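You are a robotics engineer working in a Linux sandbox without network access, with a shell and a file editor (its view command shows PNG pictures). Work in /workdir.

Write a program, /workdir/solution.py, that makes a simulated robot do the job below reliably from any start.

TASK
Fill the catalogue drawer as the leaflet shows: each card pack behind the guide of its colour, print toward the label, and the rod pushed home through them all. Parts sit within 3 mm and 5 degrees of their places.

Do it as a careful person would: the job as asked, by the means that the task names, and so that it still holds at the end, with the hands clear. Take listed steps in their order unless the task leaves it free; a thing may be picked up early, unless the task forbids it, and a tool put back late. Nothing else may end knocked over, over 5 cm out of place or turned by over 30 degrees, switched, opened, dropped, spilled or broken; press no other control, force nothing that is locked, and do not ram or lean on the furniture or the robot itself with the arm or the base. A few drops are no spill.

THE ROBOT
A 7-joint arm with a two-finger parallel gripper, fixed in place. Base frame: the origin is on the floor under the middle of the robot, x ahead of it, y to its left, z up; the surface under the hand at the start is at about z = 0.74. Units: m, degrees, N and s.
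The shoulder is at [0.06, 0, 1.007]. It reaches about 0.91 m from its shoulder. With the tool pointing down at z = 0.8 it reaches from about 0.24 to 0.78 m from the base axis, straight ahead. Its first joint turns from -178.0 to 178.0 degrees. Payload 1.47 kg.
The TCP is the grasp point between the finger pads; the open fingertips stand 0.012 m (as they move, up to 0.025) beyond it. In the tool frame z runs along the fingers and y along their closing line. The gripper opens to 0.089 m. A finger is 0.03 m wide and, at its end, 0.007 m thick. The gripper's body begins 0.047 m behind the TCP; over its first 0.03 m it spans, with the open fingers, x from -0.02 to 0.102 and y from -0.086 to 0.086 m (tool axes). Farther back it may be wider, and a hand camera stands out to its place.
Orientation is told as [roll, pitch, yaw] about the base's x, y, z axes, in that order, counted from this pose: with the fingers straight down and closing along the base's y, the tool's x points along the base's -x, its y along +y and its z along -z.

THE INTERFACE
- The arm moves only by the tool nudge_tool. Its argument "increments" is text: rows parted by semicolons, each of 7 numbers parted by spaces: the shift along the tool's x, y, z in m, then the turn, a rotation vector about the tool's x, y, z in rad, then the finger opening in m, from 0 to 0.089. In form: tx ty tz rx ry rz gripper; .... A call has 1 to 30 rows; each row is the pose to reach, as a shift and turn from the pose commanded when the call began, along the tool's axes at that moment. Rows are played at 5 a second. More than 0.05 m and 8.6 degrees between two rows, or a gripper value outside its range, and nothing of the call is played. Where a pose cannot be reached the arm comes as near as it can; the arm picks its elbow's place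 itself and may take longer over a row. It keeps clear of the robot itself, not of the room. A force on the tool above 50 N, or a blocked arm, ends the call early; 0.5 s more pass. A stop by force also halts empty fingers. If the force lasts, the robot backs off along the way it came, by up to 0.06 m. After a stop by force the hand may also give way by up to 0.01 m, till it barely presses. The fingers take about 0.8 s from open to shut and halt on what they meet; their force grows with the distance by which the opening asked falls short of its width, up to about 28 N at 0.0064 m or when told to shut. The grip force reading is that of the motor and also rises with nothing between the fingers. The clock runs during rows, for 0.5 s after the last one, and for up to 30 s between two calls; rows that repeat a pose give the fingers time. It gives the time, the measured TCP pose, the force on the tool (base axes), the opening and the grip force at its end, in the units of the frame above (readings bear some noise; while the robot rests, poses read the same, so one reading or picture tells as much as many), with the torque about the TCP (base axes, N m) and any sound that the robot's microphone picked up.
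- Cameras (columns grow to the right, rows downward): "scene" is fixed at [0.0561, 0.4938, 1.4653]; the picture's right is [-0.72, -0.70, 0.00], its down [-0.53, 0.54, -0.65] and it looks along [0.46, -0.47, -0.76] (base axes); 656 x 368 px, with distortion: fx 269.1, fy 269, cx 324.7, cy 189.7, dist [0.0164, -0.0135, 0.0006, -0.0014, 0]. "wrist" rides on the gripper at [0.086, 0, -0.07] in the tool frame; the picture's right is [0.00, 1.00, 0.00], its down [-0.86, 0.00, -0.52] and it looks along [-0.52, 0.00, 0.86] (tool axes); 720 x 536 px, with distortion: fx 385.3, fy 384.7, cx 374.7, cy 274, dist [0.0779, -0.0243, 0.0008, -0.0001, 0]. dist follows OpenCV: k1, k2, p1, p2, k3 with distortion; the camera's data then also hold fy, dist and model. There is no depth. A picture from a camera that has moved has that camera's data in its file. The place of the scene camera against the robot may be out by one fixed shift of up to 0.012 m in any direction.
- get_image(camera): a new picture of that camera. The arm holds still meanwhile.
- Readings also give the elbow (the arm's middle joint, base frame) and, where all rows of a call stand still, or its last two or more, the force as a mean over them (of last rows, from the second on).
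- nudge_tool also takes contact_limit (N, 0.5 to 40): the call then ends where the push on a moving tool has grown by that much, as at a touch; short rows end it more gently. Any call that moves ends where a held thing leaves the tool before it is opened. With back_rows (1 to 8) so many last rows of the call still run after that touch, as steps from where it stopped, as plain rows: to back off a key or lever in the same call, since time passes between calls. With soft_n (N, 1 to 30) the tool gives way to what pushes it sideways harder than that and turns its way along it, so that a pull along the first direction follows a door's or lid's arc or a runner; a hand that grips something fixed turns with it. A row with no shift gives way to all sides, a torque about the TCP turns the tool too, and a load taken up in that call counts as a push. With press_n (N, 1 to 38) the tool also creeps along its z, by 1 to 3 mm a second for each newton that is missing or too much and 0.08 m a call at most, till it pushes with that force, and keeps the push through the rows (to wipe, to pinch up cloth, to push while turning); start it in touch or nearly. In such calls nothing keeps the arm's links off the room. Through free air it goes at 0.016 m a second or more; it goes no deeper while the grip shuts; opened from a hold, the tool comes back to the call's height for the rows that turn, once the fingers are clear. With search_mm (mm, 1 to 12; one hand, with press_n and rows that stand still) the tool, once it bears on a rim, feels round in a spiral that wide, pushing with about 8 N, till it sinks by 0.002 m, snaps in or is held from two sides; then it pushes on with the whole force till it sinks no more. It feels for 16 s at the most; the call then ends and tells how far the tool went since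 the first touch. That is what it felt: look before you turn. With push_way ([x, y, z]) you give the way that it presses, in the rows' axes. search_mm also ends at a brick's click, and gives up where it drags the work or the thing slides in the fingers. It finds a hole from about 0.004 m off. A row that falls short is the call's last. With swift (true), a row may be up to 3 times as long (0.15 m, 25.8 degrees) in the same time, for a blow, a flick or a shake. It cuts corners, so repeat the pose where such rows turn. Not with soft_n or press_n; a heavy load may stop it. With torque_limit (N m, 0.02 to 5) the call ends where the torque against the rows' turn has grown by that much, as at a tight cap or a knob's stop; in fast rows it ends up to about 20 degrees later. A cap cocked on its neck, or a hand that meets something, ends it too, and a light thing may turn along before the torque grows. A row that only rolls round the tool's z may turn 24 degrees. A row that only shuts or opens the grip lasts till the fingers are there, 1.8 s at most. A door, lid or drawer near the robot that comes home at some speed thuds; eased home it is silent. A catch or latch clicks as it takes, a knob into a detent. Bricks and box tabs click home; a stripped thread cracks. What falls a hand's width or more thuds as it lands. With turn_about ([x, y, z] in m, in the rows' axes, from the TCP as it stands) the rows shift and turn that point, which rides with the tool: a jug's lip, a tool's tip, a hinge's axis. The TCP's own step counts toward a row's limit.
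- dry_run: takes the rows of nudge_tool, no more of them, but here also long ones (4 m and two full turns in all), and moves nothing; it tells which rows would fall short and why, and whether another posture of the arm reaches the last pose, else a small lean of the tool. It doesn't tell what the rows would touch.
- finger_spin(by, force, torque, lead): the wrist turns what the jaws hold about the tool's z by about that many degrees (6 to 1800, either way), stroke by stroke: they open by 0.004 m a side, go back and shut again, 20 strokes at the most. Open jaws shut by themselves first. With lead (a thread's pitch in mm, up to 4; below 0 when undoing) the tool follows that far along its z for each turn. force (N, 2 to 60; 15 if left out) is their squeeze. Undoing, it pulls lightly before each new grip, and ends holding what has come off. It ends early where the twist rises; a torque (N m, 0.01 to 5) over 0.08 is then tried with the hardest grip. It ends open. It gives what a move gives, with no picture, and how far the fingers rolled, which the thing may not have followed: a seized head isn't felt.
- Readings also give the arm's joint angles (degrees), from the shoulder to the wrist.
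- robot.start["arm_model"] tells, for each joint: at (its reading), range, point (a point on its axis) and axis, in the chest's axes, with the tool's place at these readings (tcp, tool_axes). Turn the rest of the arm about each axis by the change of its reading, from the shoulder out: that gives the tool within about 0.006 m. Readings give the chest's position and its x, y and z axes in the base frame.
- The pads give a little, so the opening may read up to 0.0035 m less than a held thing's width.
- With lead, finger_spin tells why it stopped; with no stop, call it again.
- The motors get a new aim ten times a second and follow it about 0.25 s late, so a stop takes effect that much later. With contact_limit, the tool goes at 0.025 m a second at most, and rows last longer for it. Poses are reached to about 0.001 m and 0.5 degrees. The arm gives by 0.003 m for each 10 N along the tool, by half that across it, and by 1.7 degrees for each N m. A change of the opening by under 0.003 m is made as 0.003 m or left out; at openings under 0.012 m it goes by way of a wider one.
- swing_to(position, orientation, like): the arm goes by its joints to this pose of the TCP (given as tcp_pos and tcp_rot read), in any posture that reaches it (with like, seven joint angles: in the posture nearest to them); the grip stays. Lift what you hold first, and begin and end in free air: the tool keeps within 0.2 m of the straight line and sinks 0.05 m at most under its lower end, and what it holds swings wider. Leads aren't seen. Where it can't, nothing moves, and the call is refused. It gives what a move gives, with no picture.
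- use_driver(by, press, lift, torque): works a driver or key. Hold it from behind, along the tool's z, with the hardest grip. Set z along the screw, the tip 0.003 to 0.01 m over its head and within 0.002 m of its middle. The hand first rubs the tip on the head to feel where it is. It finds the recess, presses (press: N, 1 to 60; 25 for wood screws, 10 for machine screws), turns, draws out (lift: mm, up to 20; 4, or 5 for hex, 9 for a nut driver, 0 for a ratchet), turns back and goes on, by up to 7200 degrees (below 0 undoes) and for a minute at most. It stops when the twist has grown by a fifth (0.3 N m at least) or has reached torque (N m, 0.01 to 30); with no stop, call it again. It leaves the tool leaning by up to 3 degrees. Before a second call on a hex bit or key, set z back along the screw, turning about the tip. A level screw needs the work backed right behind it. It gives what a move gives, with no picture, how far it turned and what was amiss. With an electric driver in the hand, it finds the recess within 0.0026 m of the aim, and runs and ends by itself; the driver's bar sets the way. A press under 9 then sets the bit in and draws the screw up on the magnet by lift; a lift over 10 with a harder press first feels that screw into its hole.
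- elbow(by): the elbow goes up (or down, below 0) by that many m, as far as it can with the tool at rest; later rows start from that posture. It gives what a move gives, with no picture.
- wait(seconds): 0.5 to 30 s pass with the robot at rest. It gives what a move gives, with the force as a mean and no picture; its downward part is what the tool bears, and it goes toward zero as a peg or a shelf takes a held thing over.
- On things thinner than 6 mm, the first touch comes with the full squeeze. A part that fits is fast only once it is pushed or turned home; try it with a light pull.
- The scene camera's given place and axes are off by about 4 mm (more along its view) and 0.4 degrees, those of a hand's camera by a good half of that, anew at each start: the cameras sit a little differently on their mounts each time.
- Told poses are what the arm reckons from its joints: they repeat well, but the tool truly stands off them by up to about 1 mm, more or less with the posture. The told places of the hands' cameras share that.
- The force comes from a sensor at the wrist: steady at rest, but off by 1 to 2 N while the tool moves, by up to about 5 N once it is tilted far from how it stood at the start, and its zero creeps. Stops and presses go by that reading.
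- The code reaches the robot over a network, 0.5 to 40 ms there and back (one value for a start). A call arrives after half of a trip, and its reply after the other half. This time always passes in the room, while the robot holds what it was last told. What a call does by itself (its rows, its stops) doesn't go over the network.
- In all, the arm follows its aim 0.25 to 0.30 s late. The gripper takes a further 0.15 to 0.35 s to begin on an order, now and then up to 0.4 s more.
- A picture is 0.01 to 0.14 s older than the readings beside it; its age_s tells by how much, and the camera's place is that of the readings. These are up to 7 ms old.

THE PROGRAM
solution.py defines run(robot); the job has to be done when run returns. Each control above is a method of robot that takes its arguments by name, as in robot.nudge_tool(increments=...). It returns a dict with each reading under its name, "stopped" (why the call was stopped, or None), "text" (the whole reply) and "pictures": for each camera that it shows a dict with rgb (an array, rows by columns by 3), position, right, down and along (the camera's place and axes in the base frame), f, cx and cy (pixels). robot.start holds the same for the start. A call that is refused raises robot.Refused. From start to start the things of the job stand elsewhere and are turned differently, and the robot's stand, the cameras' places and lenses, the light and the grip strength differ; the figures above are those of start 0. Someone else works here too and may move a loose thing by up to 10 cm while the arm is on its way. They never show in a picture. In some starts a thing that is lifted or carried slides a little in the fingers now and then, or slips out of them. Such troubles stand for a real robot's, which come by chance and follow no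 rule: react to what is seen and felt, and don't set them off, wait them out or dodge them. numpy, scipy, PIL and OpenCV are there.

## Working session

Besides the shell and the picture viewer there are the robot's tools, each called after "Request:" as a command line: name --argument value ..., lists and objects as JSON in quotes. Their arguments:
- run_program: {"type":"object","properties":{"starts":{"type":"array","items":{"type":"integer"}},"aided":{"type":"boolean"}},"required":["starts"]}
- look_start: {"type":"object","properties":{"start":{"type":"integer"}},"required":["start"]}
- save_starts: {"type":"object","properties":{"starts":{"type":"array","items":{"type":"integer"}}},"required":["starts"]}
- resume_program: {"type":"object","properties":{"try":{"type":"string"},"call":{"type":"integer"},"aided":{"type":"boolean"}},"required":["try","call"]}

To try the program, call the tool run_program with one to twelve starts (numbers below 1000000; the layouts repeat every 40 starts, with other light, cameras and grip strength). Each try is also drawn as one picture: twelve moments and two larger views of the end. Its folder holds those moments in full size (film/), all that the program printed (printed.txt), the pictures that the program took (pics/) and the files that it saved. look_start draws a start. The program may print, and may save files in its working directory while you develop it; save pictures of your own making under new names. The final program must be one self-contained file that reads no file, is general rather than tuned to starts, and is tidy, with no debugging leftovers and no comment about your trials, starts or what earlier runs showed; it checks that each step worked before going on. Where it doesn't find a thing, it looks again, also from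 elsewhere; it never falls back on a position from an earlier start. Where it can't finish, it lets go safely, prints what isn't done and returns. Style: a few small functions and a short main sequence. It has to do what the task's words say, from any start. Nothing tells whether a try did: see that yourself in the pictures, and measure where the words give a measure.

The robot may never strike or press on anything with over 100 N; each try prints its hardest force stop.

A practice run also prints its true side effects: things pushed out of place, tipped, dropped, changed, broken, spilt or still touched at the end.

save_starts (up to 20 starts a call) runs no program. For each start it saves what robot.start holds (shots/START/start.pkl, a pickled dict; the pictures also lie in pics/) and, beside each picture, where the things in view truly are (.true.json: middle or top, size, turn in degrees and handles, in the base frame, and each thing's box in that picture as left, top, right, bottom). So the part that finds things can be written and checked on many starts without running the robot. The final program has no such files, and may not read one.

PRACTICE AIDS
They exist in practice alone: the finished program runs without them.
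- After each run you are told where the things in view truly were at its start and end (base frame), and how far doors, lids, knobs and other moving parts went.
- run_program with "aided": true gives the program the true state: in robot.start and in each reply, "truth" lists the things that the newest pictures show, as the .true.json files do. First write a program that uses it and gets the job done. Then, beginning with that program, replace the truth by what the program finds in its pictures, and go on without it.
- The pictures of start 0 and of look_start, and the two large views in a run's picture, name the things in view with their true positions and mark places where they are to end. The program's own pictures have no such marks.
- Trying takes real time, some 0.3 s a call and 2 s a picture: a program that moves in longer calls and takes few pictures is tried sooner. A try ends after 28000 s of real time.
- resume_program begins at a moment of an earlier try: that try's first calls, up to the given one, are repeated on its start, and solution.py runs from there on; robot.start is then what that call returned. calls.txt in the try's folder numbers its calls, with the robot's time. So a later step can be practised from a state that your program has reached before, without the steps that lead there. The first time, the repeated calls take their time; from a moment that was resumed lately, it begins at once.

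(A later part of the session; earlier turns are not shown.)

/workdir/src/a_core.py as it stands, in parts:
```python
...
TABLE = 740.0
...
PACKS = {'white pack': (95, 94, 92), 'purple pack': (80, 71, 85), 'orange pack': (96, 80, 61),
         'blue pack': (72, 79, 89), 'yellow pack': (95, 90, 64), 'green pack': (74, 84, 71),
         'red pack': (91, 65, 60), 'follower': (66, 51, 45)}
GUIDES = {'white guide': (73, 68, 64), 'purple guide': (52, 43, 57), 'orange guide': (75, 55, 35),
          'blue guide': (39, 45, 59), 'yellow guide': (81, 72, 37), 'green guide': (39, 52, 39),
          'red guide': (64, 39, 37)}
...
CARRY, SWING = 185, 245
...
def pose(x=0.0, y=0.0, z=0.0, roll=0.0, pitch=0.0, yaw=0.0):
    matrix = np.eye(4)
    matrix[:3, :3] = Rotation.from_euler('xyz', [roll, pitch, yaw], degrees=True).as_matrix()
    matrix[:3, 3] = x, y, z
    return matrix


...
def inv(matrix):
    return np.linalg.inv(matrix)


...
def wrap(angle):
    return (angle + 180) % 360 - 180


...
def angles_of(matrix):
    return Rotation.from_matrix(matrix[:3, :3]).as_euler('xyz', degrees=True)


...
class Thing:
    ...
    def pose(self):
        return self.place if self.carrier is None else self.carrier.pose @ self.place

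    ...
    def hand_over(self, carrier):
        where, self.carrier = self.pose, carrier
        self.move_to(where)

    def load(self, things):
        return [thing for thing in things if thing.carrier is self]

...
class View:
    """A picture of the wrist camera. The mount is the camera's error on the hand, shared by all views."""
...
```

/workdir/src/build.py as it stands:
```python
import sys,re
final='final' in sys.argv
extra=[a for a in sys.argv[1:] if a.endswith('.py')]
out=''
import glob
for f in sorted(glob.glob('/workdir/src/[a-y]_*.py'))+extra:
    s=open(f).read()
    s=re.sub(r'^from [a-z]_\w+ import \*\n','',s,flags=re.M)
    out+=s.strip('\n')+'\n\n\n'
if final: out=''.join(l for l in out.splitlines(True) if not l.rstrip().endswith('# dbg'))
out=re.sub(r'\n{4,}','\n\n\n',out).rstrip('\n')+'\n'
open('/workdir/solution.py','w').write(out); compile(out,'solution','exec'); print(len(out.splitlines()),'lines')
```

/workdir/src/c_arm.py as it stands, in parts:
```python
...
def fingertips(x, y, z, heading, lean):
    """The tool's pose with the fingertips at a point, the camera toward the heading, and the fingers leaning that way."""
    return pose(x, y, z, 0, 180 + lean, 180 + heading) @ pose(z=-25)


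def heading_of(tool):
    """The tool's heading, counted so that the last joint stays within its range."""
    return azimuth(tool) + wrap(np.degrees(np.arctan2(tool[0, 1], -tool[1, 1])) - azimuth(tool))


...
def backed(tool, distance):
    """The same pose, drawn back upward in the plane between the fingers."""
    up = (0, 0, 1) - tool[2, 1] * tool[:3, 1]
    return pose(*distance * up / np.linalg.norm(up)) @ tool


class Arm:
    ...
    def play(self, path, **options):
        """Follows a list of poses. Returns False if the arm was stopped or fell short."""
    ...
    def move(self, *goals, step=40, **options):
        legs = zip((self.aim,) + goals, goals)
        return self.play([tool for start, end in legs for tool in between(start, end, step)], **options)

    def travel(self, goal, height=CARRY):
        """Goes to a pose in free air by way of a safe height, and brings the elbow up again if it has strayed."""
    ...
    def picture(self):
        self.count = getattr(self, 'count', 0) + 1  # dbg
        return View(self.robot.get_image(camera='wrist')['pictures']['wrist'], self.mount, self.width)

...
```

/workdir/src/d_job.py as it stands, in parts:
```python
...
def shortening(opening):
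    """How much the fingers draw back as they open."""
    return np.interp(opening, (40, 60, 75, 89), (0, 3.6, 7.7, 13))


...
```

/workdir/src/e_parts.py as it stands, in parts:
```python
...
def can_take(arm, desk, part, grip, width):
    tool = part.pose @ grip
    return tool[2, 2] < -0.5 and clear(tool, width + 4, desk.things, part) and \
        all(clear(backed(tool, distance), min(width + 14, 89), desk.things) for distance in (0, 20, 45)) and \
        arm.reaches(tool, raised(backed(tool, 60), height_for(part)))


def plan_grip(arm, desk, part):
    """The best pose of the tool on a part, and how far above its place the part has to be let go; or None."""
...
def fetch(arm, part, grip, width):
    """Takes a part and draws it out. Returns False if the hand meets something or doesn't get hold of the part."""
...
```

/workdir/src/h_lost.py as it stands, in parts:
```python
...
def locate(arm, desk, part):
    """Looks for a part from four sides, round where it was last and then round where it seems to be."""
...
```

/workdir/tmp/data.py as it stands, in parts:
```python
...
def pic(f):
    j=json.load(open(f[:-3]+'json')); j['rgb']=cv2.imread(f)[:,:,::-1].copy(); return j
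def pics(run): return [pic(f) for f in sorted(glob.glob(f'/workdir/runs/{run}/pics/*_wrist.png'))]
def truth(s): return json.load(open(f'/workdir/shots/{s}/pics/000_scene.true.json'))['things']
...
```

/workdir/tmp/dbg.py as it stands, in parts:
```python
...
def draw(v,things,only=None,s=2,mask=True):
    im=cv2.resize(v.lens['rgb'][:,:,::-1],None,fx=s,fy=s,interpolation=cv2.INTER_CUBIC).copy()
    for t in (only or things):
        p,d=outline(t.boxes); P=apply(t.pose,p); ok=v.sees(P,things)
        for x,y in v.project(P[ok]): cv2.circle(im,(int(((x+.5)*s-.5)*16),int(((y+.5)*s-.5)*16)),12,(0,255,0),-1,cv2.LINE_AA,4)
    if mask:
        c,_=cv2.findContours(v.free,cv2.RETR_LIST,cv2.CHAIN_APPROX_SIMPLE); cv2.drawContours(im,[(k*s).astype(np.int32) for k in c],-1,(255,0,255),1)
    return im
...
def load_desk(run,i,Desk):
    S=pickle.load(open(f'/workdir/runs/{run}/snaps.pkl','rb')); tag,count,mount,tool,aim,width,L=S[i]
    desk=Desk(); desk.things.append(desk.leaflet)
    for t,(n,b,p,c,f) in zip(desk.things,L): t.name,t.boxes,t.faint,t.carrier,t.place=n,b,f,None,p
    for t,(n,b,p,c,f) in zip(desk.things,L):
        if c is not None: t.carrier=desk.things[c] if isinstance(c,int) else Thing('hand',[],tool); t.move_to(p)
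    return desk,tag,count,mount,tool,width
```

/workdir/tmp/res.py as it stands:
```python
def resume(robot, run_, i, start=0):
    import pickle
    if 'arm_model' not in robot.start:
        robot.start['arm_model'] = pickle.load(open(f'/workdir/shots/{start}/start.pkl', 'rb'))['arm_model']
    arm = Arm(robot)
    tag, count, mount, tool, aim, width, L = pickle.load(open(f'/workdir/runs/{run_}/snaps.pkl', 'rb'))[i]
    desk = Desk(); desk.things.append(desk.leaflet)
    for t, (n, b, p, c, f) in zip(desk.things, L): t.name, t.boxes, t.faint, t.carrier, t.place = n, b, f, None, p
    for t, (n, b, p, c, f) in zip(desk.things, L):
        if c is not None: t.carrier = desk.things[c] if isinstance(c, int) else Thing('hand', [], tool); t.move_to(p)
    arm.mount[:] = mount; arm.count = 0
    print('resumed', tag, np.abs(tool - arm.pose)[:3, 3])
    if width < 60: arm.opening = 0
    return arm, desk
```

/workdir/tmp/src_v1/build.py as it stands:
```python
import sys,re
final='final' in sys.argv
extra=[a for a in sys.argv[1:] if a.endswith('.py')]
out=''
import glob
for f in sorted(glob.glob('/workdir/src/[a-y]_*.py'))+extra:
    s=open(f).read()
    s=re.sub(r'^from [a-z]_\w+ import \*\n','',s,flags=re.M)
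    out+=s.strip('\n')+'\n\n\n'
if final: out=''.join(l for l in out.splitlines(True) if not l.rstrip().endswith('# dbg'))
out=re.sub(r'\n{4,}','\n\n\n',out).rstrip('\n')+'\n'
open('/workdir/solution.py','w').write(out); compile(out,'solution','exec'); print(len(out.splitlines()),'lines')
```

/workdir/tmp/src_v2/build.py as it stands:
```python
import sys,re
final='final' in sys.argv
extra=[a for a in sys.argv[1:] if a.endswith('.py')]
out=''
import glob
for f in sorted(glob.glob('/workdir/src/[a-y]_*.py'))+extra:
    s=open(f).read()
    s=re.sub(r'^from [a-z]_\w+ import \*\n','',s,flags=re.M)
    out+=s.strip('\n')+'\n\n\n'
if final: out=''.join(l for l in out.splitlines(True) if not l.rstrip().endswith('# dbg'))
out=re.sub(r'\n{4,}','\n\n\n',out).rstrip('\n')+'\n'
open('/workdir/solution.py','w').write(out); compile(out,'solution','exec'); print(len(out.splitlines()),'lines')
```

View /workdir/tmp/a.png

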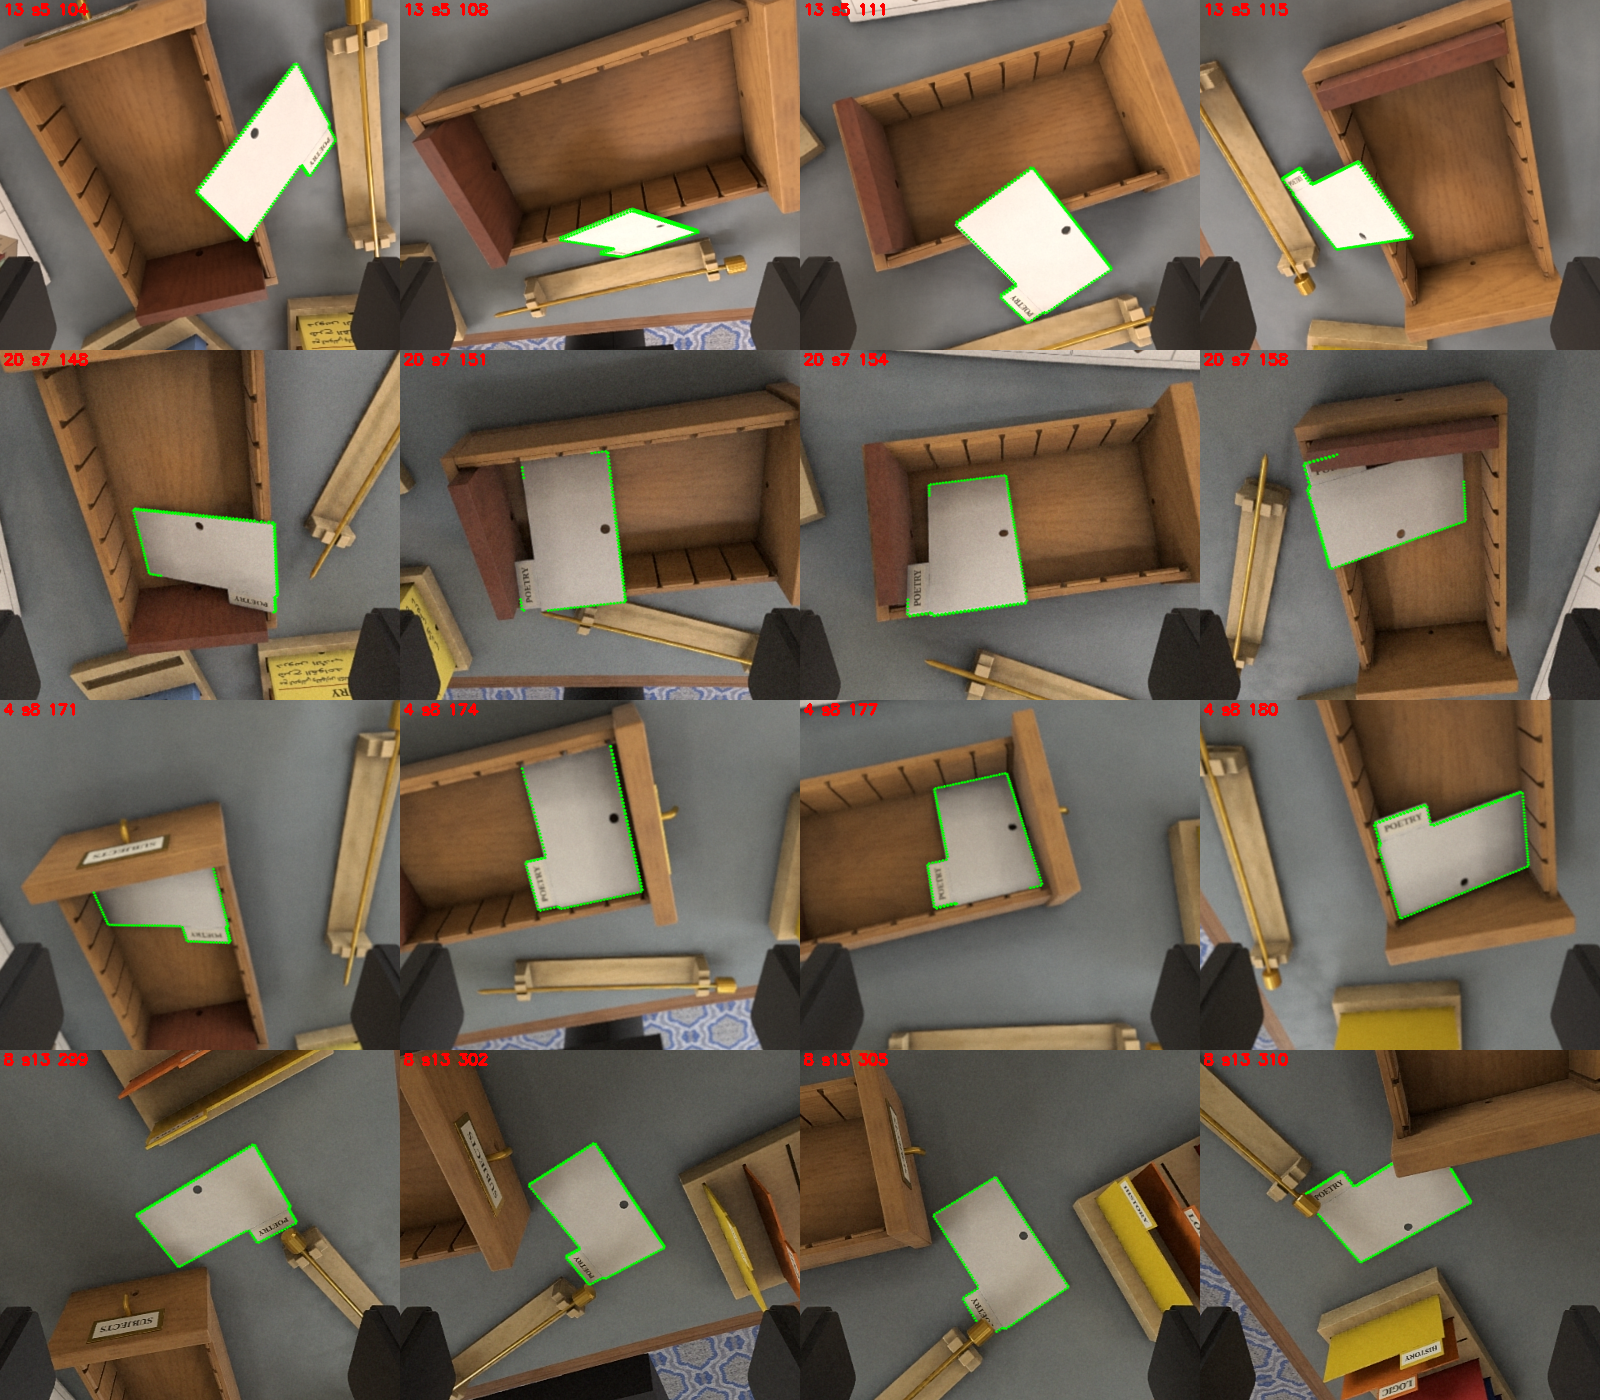

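```bash
cd /workdir; for s in 20 4; do sed -n '/REGRASP/,$p' runs/023_start$s/log.txt | grep -v swing | cut -c1-150 | head -14; done; sed -n '/REGRASP/,$p' runs/023_start8/log.txt | grep -v swing | tail -9 | cut -c1-150; ls runs/023_start8/film runs/023_start4/film; grep -n "force" runs/023_start8/calls.txt | head -5; sed -n 125,132p runs/023_start8/calls.txt | cut -c1-200
```

```text
REGRASP 75 [-177.7   -5.8   13.9] [-90. -12. 180.]
white guide grip [ -0.2 -44.1  37.5] [-90.  -0.  60.] t 194.0
  stop row 3: the held thing l [-4.1  2.  -6.8] [0.2, 0.3, 1.3]
   gripped 0.0 19.3 [0.2, 0.3, 1.3]
LOCATED white guide 0.97 0.6 [550.4 -12.1 782.4] [-89.1 -65.8   6.7]
   drawer 0.38 [ 7.9 -1.3] -0.5
AGAIN drawer 0.82 [-22.   -2.1] -3.9
REGRASP 75 [157.8 -44.4   9.3] [-90. -12. 180.]
white guide grip [ 4.2  5.4 37.5] [-90.   0.  45.] t 195.0
   gripped 0.0 22.2 [-1.6, 2.9, 13.3]
LOCATED white guide 0.72 0.63 [ 515.2 -160.4  835. ] [173.3 -74.2  90.4]
   drawer 0.76 [ 0.1 -0.1] 0.0
REGRASP 75 [157.7 -44.7   9.5] [-90. -12. 180.]
white guide grip [ -4.8 -42.6  37.5] [-90.   0.  45.] t 238.7
   gripped 0.0 22.7 [-0.5, -0.9, -0.3]
LOCATED white guide 0.69 0.56 [ 569.9 -154.9  776.9] [-86.8 -70.6  -2.9]
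   drawer 0.76 [-0.1 -0. ] -0.0
white guide grip [-0.2  3.9 37.5] [-90.  -0.  60.] t 395.1
  stop row 9: the force on the [ -0.4   0.6 -25.9] [-0.3, 0.3, -0.2]
LOCATED white guide 0.92 0.48 [ 456.9 -198.1  740.5] [ 14.2 -89.1 -84.5]
   drawer 0.9 [ 0.1 -0. ] -0.0
REGRASP 75 [-179.   -30.2   19.2] [-90. -12. 180.]
white guide grip [-0.2  3.9 37.5] [-90.  -0.  60.] t 436.2
  stop row 1: the force on the [-2.8  4.9 -8.8] [0.8, -1.1, 0.8]
   gripped 6.0 2.7 [0.8, -1.1, 0.8]
LOCATED white guide 0.97 0.48 [ 443.9 -193.3  740.5] [  26.8  -89.2 -104.4]
runs/023_start4/film:
00_0s.png
01_18s.png
02_35s.png
03_64s.png
04_94s.png
05_113s.png
06_126s.png
07_152s.png
08_180s.png
09_217s.png
10_244s.png
11_282s.png

runs/023_start8/film:
00_0s.png
01_23s.png
02_48s.png
03_89s.png
04_113s.png
05_137s.png
06_177s.png
07_210s.png
08_270s.png
09_339s.png
10_399s.png
11_473s.png
125 210.4 s get_image
126 212.7 s nudge_tool
127 213.5 s nudge_tool
128 213.5 s get_image
129 217.7 s nudge_tool
130 219.1 s swing_to
131 219.8 s nudge_tool
132 219.8 s get_image
```

View /workdir/runs/023_start8/film.png

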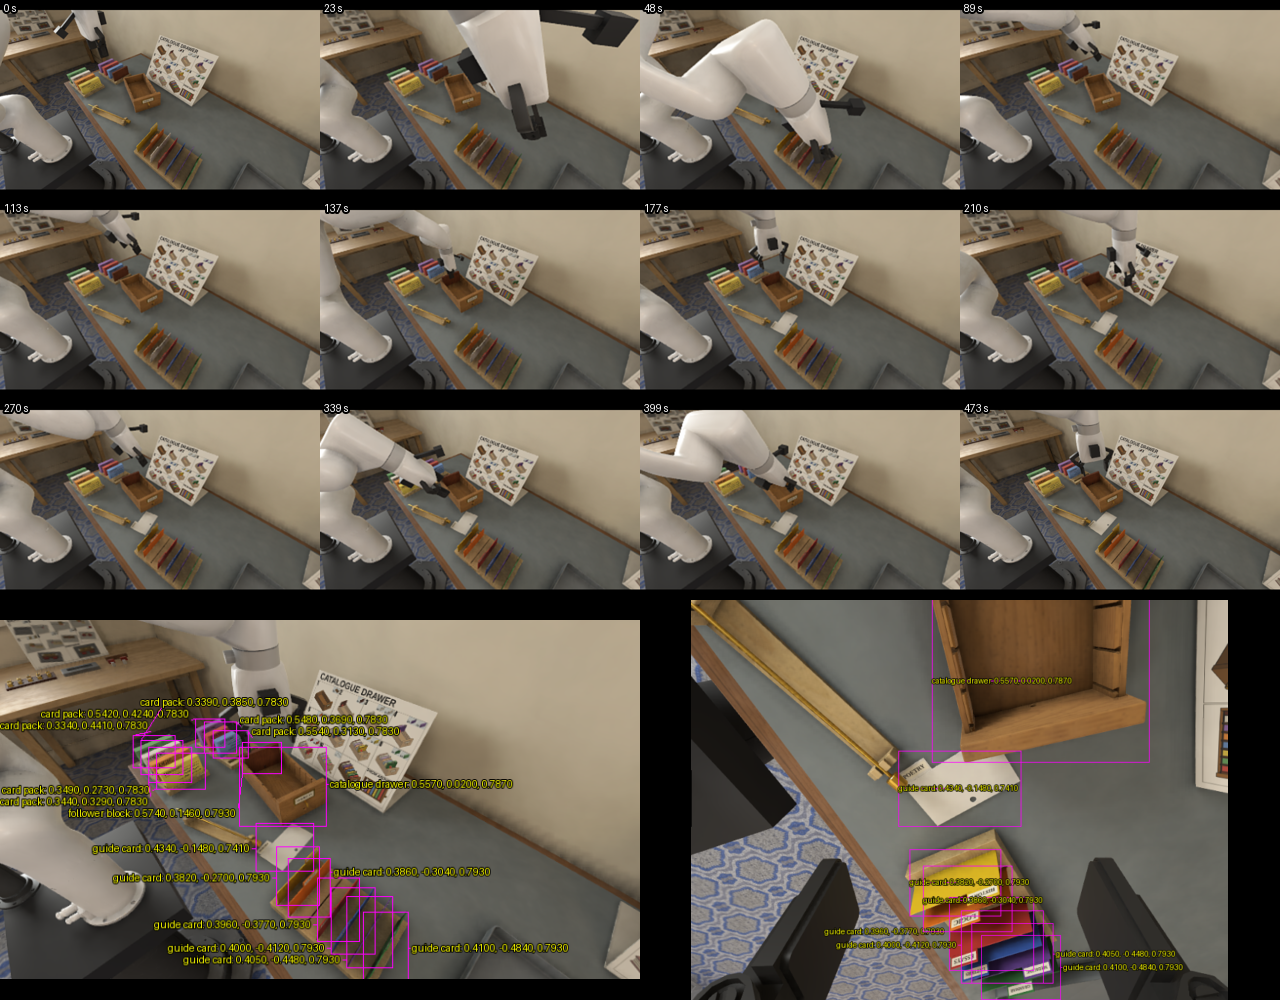

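```bash
cd /workdir; grep -n "" runs/023_start20/calls.txt | sed -n '100,122p' | cut -c1-100; python - <<'E'
import pickle
for i,s in enumerate(pickle.load(open('runs/023_start20/snaps.pkl','rb'))): print(i,s[0],s[1])
E
ls runs/023_start20/pics | grep png | tail -14
```

```text
100:100 171.4 s nudge_tool
101:101 172.2 s nudge_tool
102:102 172.2 s get_image
103:103 175.5 s nudge_tool
104:104 176.3 s nudge_tool
105:105 176.3 s get_image
106:106 178.5 s nudge_tool
107:107 179.2 s nudge_tool
108:108 179.3 s get_image
109:109 183.5 s nudge_tool
110:110 184.2 s nudge_tool
111:111 184.3 s get_image
112:112 193.2 s nudge_tool
113:113 194.0 s nudge_tool
114:114 194.0 s get_image
115:115 198.9 s nudge_tool
116:116 200.2 s nudge_tool
117:117 203.4 s nudge_tool
118:118 207.0 s nudge_tool
119:119 209.3 s nudge_tool
120:120 210.9 s nudge_tool
121:121 215.1 s nudge_tool
122:122 215.9 s nudge_tool
0 survey 15
1 again 17
2 follower 18
3 follower 19
4 follower 20
5 white guide 21
6 located 25
7 located 30
8 again 32
9 failed 32
099_wrist.png
107_wrist.png
110_wrist.png
123_wrist.png
127_wrist.png
130_wrist.png
133_wrist.png
137_wrist.png
148_wrist.png
151_wrist.png
154_wrist.png
158_wrist.png
161_wrist.png
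165_wrist.png
```

```bash
cd /workdir; cat > tmp/x8.py <<'E'
def run(robot):
    arm, desk = resume(robot, '023_start20', 6, 20)
    part = desk.part('white guide')
    def rep(tag): print(tag, 'w', round(arm.width, 1), 'g', arm.state['gripper_force'], arm.state['force'], arm.state['ft_torque'], str(arm.state['stopped'])[:50], arm.state['text'].splitlines()[-1][:60])
    grip = pose(z=37.5, pitch=90) @ fingertips(0, 10, -10, 90, 0) @ pose(z=shortening(75))
    if abs(heading_of(part.pose @ grip)) > 100: grip = grip @ pose(yaw=180)
    print(can_take(arm, desk, part, grip, 75), angles_of(part.pose @ grip))
    arm.opening = 89.0
    tool = part.pose @ grip
    arm.travel(backed(tool, 60), SWING)
    print(arm.move(tool, step=5, contact_limit=5)); rep('down'); arm.picture()
    for o in (80, 76.5, 73, 69.5):
        arm.opening = o; arm.play([arm.aim] * 4); rep(o); arm.picture()
    arm.move(backed(arm.aim, 40), step=8); rep('lifted'); arm.picture(); robot.get_image(camera='scene')
    for o in (66, 0):
        arm.opening = o; arm.play([arm.aim] * 4); rep(o); arm.picture()
E
cd src; python build.py ../tmp/res.py ../tmp/x8.py
```

```text
1403 lines
```

Request:
resume_program --try "023_start20" --call 111

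```text
start 20: the program ran to its end; ended at 202 s after 19 calls; force stops 0; side effects: none; picture: runs/024_start20/film.png
truly, at the start (base frame, m): catalogue drawer middle [0.574, -0.055, 0.787], turned -84.0 degrees; guide card middle [0.521, -0.375, 0.793], turned -72.0 degrees; card pack middle [0.592, 0.325, 0.783], turned -69.0 degrees; guide card middle [0.554, -0.478, 0.793], turned -72.0 degrees; card pack middle [0.381, 0.362, 0.783], turned -81.0 degrees; guide card middle [0.488, -0.272, 0.793], turned -72.0 degrees; card pack middle [0.406, 0.196, 0.783], turned -81.0 degrees; guide card middle [0.532, -0.409, 0.793], turned -72.0 degrees; card pack middle [0.612, 0.273, 0.783], turned -69.0 degrees; guide card middle [0.499, -0.306, 0.793], turned -72.0 degrees; card pack middle [0.398, 0.252, 0.783], turned -81.0 degrees; guide card middle [0.543, -0.444, 0.793], turned -72.0 degrees; card pack middle [0.573, 0.378, 0.783], turned -69.0 degrees; guide card middle [0.51, -0.341, 0.793], turned -72.0 degrees; card pack middle [0.389, 0.307, 0.783], turned -81.0 degrees; follower block middle [0.632, 0.22, 0.785], turned -69.0 degrees
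truly, at the end (base frame, m): catalogue drawer middle [0.575, -0.056, 0.787], turned -78.0 degrees; guide card middle [0.521, -0.376, 0.793], turned -72.0 degrees; card pack middle [0.592, 0.325, 0.783], turned -69.0 degrees; guide card middle [0.554, -0.479, 0.793], turned -72.0 degrees; card pack middle [0.381, 0.362, 0.783], turned -81.0 degrees; guide card middle [0.488, -0.273, 0.793], turned -72.0 degrees; card pack middle [0.406, 0.196, 0.783], turned -81.0 degrees; guide card middle [0.532, -0.41, 0.793], turned -72.0 degrees; card pack middle [0.612, 0.273, 0.783], turned -69.0 degrees; guide card middle [0.499, -0.307, 0.793], turned -72.0 degrees; card pack middle [0.398, 0.252, 0.783], turned -81.0 degrees; guide card middle [0.543, -0.444, 0.793], turned -72.0 degrees; card pack middle [0.573, 0.378, 0.783], turned -69.0 degrees; guide card middle [0.546, 0.013, 0.784], turned 12.0 degrees; card pack middle [0.389, 0.307, 0.783], turned -81.0 degrees; follower block middle [0.549, 0.068, 0.793], turned -78.0 degrees
resumed located [0.1 0.1 0.2]
False [-177.5   24.2   15.1]
False
down w 88.8 g 0.0 [0.2, -0.5, -0.1] [0.06, 0.03, -0.03] stopped in row 5: the force on the tool changed by stopped in row 5: the force on the tool changed by as much a
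80 w 80.0 g 0.0 [0.4, -0.3, -0.3] [0.05, 0.06, -0.02] None chest axes: [[1.0, 0.0, 0.0], [0.0, 1.0, 0.0], [0.0, 0.0, 1.
76.5 w 76.9 g 0.1 [0.3, -0.5, -0.2] [0.08, 0.06, -0.04] None chest axes: [[1.0, 0.0, 0.0], [0.0, 1.0, 0.0], [0.0, 0.0, 1.
73 w 72.9 g 0.0 [0.3, -0.4, -0.3] [0.07, 0.06, -0.04] None chest axes: [[1.0, 0.0, 0.0], [0.0, 1.0, 0.0], [0.0, 0.0, 1.
69.5 w 69.9 g 0.0 [0.4, -0.4, 0.0] [0.07, 0.05, -0.04] None chest axes: [[1.0, 0.0, 0.0], [0.0, 1.0, 0.0], [0.0, 0.0, 1.
lifted w 69.9 g 0.0 [0.6, -0.3, -0.3] [0.06, 0.1, -0.04] None chest axes: [[1.0, 0.0, 0.0], [0.0, 1.0, 0.0], [0.0, 0.0, 1.
66 w 65.9 g 0.0 [0.3, -0.5, -0.2] [0.08, 0.05, -0.05] None chest axes: [[1.0, 0.0, 0.0], [0.0, 1.0, 0.0], [0.0, 0.0, 1.
0 w 0.0 g 18.2 [0.5, -0.7, -0.2] [0.11, 0.07, -0.05] None chest axes: [[1.0, 0.0, 0.0], [0.0, 1.0, 0.0], [0.0, 0.0, 1.
```

```bash
cd /workdir; python - <<'E'
import pickle
for i,s in enumerate(pickle.load(open('runs/023_start8/snaps.pkl','rb'))[:8]): print(i,s[0],s[1])
E
grep -n get_image runs/023_start8/calls.txt | sed -n '19,23p'
cat > tmp/x8.py <<'E'
def run(robot):
    arm, desk = resume(robot, '023_start8', 5, 8)
    part = desk.part('white guide')
    def rep(tag): print(tag, 'w', round(arm.width, 1), 'g', arm.state['gripper_force'], arm.state['force'], str(arm.state['stopped'])[:40])
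    grip, lift = plan_grip(arm, desk, part)
    fetch(arm, part, grip, 2)
    arm.travel(pose(580, -330, TABLE + 5, yaw=-110) @ pose(pitch=35) @ inv(part.place)); arm.grip(30); part.hand_over(None)
    arm.move(arm.aim @ pose(z=-60))
    for lean, sink in ((0, 2), (30, 2.5)):
        locate(arm, desk, part)
        face = 90 if part.pose[2, 0] > 0 else -90
        grip = pose(z=37.5, pitch=face) @ fingertips(0, 10, 15 * np.sin(np.radians(lean)) - sink, 90, 0) @ pose(z=25) @ pose(pitch=lean) @ pose(z=-25 + shortening(75))
        if abs(wrap(heading_of(part.pose @ grip) + 30)) > 90: grip = grip @ pose(yaw=180)
        print(can_take(arm, desk, part, grip, 75), angles_of(part.pose @ grip))
        arm.opening = 89.0
        tool = part.pose @ grip
        arm.travel(backed(tool, 60), SWING)
        arm.move(tool, step=5, contact_limit=5); rep('down')
        for o in (80, 76.5, 73):
            arm.opening = o; arm.play([arm.aim] * 4); rep(o)
        arm.picture()
        arm.move(backed(arm.aim, 20), step=8); rep('lifted'); arm.picture()
        for o in (69.5, 0):
            arm.opening = o; arm.play([arm.aim] * 4); rep(o)
        arm.picture(); arm.grip(89)
E
cd src; python build.py ../tmp/res.py ../tmp/x8.py
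```

```text
0 survey 15
1 again 17
2 follower 18
3 follower 19
4 follower 20
5 white guide 21
6 located 25
7 located 30
79:79 131.1 s get_image
86:86 141.8 s get_image
89:89 146.2 s get_image
100:100 165.7 s get_image
103:103 169.7 s get_image
1412 lines
```

Request:
resume_program --try "023_start8" --call 89

```text
start 8: the program crashed; ended at 179 s after 22 calls; force stops 0; side effects: none; picture: runs/025_start8/film.png
truly, at the start (base frame, m): catalogue drawer middle [0.557, 0.019, 0.787], turned -109.0 degrees; guide card middle [0.395, -0.37, 0.793], turned -81.0 degrees; card pack middle [0.548, 0.369, 0.783], turned -84.0 degrees; guide card middle [0.411, -0.477, 0.793], turned -81.0 degrees; card pack middle [0.334, 0.441, 0.783], turned -85.0 degrees; guide card middle [0.378, -0.263, 0.793], turned -81.0 degrees; card pack middle [0.349, 0.273, 0.783], turned -85.0 degrees; guide card middle [0.4, -0.406, 0.793], turned -81.0 degrees; card pack middle [0.554, 0.313, 0.783], turned -84.0 degrees; guide card middle [0.383, -0.299, 0.793], turned -81.0 degrees; card pack middle [0.344, 0.329, 0.783], turned -85.0 degrees; guide card middle [0.406, -0.441, 0.793], turned -81.0 degrees; card pack middle [0.542, 0.424, 0.783], turned -84.0 degrees; guide card middle [0.389, -0.334, 0.793], turned -81.0 degrees; card pack middle [0.339, 0.385, 0.783], turned -85.0 degrees; follower block middle [0.56, 0.257, 0.785], turned -84.0 degrees
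truly, at the end (base frame, m): catalogue drawer middle [0.557, 0.019, 0.787], turned -97.0 degrees; guide card middle [0.395, -0.37, 0.793], turned -81.0 degrees; card pack middle [0.548, 0.369, 0.783], turned -84.0 degrees; guide card middle [0.411, -0.477, 0.793], turned -81.0 degrees; card pack middle [0.334, 0.441, 0.783], turned -85.0 degrees; guide card middle [0.378, -0.263, 0.793], turned -81.0 degrees; card pack middle [0.349, 0.273, 0.783], turned -85.0 degrees; guide card middle [0.4, -0.406, 0.793], turned -81.0 degrees; card pack middle [0.554, 0.313, 0.783], turned -84.0 degrees; guide card middle [0.383, -0.299, 0.793], turned -81.0 degrees; card pack middle [0.344, 0.329, 0.783], turned -85.0 degrees; guide card middle [0.406, -0.441, 0.793], turned -81.0 degrees; card pack middle [0.542, 0.424, 0.783], turned -84.0 degrees; guide card middle [0.563, -0.372, 0.741], turned 145.0 degrees; card pack middle [0.339, 0.385, 0.783], turned -85.0 degrees; follower block middle [0.574, 0.145, 0.793], turned -97.0 degrees
resumed white guide [0.  0.  0.1]
Traceback (most recent call last):
  File "solution.py", line 1397, in run
    locate(arm, desk, part)
    ~~~~~~^^^^^^^^^^^^^^^^^
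  File "solution.py", line 1263, in locate
    quality = fit_loose(part, views, desk.things, point) if len(views) > 1 else 0
              ~~~~~~~~~^^^^^^^^^^^^^^^^^^^^^^^^^^^^^^^^^
  File "solution.py", line 1235, in fit_loose
    guesses, cover = likely_poses(part, views, others, point)
                     ~~~~~~~~~~~~^^^^^^^^^^^^^^^^^^^^^^^^^^^^
  File "solution.py", line 1202, in likely_poses
    sights, random = [(view, evidence(view, part, things)) for view in views], np.random.default_rng(0)
                             ~~~~~~~~^^^^^^^^^^^^^^^^^^^^
  File "solution.py", line 1169, in evidence
    cast = np.mean([thing.colour / PACKS[thing.name] for thing in things if thing.name in PACKS], 0)
                    ~~~~~~~~~~~~~^~~~~~~~~~~~~~~~~~~
TypeError: unsupported operand type(s) for /: 'NoneType' and 'tuple'
```

```bash
cd /workdir; cat >> src/a_core.py <<'E'
    pickle.dump({t.name: t.colour for t in desk.things}, open('colours.pkl', 'wb'))  # dbg
E
python - <<'E'
s=open('/workdir/tmp/res.py').read()
s=s.replace("    arm.mount[:] = mount","""    import os
    col = pickle.load(open(f'/workdir/runs/{run_}/colours.pkl', 'rb')) if os.path.exists(f'/workdir/runs/{run_}/colours.pkl') else {k: np.array(v) * 0.009 for k, v in PACKS.items()}
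    for t in desk.things: t.colour = col.get(t.name)
    arm.mount[:] = mount""")
open('/workdir/tmp/res.py','w').write(s)
E
cd src; python build.py ../tmp/res.py ../tmp/x8.py
```

```text
1416 lines
```

Request:
resume_program --try "023_start8" --call 89

```text
start 8: the program ran to its end; ended at 243 s after 60 calls; force stops 0; side effects: none; picture: runs/026_start8/film.png
truly, at the start (base frame, m): catalogue drawer middle [0.557, 0.019, 0.787], turned -109.0 degrees; guide card middle [0.395, -0.37, 0.793], turned -81.0 degrees; card pack middle [0.548, 0.369, 0.783], turned -84.0 degrees; guide card middle [0.411, -0.477, 0.793], turned -81.0 degrees; card pack middle [0.334, 0.441, 0.783], turned -85.0 degrees; guide card middle [0.378, -0.263, 0.793], turned -81.0 degrees; card pack middle [0.349, 0.273, 0.783], turned -85.0 degrees; guide card middle [0.4, -0.406, 0.793], turned -81.0 degrees; card pack middle [0.554, 0.313, 0.783], turned -84.0 degrees; guide card middle [0.383, -0.299, 0.793], turned -81.0 degrees; card pack middle [0.344, 0.329, 0.783], turned -85.0 degrees; guide card middle [0.406, -0.441, 0.793], turned -81.0 degrees; card pack middle [0.542, 0.424, 0.783], turned -84.0 degrees; guide card middle [0.389, -0.334, 0.793], turned -81.0 degrees; card pack middle [0.339, 0.385, 0.783], turned -85.0 degrees; follower block middle [0.56, 0.257, 0.785], turned -84.0 degrees
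truly, at the end (base frame, m): catalogue drawer middle [0.557, 0.019, 0.787], turned -97.0 degrees; guide card middle [0.394, -0.369, 0.793], turned -81.0 degrees; guide card middle [0.411, -0.476, 0.793], turned -81.0 degrees; guide card middle [0.378, -0.262, 0.793], turned -81.0 degrees; card pack middle [0.349, 0.273, 0.783], turned -85.0 degrees; guide card middle [0.4, -0.405, 0.793], turned -81.0 degrees; guide card middle [0.383, -0.298, 0.793], turned -81.0 degrees; card pack middle [0.344, 0.329, 0.783], turned -85.0 degrees; guide card middle [0.406, -0.44, 0.793], turned -81.0 degrees; guide card middle [0.563, -0.368, 0.741], turned 145.0 degrees; card rod middle [0.321, 0.01, 0.77], turned -69.0 degrees; guide stand middle [0.394, -0.369, 0.753], turned -81.0 degrees; scrap tray middle [0.47, -0.72, 0.757], turned -90.0 degrees; leaflet middle [0.804, -0.05, 0.873], turned -89.0 degrees; rod rest middle [0.323, 0.004, 0.757], turned -69.0 degrees
resumed white guide [0.1 0.1 0.2]
True [-179.8   -0.1  -22.4]
down w 88.8 g 0.1 [-0.1, -0.4, -0.2] None
80 w 79.9 g 0.0 [-0.1, -0.1, 0.0] None
76.5 w 76.8 g 0.4 [-0.2, -1.2, 1.8] None
73 w 76.1 g 15.5 [-0.4, -0.7, 2.5] None
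lifted w 76.1 g 15.1 [-0.1, -0.1, -0.5] None
69.5 w 76.1 g 17.0 [-0.2, -0.1, -0.5] None
0 w 76.1 g 27.1 [0.0, -0.1, -0.5] None
False [-179.9  -30.1  -22.4]
down w 88.8 g 0.0 [0.0, -0.1, 0.0] None
80 w 79.9 g 0.2 [0.2, -0.3, 0.6] None
76.5 w 76.3 g 1.4 [-0.6, -1.3, 2.3] None
73 w 76.1 g 16.6 [-1.6, -0.7, 4.5] None
lifted w 76.1 g 16.2 [0.2, 0.0, -0.3] None
69.5 w 76.1 g 16.1 [0.0, -0.1, -0.4] None
0 w 76.1 g 27.4 [0.0, -0.2, -0.3] None
```

```bash
cd /workdir/tmp; cat > t30.py <<'E'
from dbg import *
from d_job import Desk
ims=[]
for run,i in [(a.split(':')[0],int(a.split(':')[1])) for a in sys.argv[1:]]:
    F=sorted(glob.glob(f'/workdir/runs/{run}/pics/*_wrist.png'))
    desk,tag,count,mount,tool,width=load_desk(run,i,Desk); loose=[t for t in desk.things if t.carrier is None and t.name in {**PACKS,**GUIDES}]
    for f in F[count-3:count+1]:
        v=View(pic(f),mount); im=draw(v,desk.things,loose+[desk.drawer],s=1,mask=False)[70:460,130:610].copy(); cv2.putText(im,f'{run[9:]} s{i} {tag} '+f[-13:-10],(3,14),0,0.5,(0,0,255),2); ims.append(im)
cv2.imwrite('/workdir/tmp/a.png',np.vstack([np.hstack(ims[i:i+4]) for i in range(0,len(ims),4)]))
E
python t30.py 023_start4:6 023_start4:7 023_start20:6
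```

```text
(no output)
```

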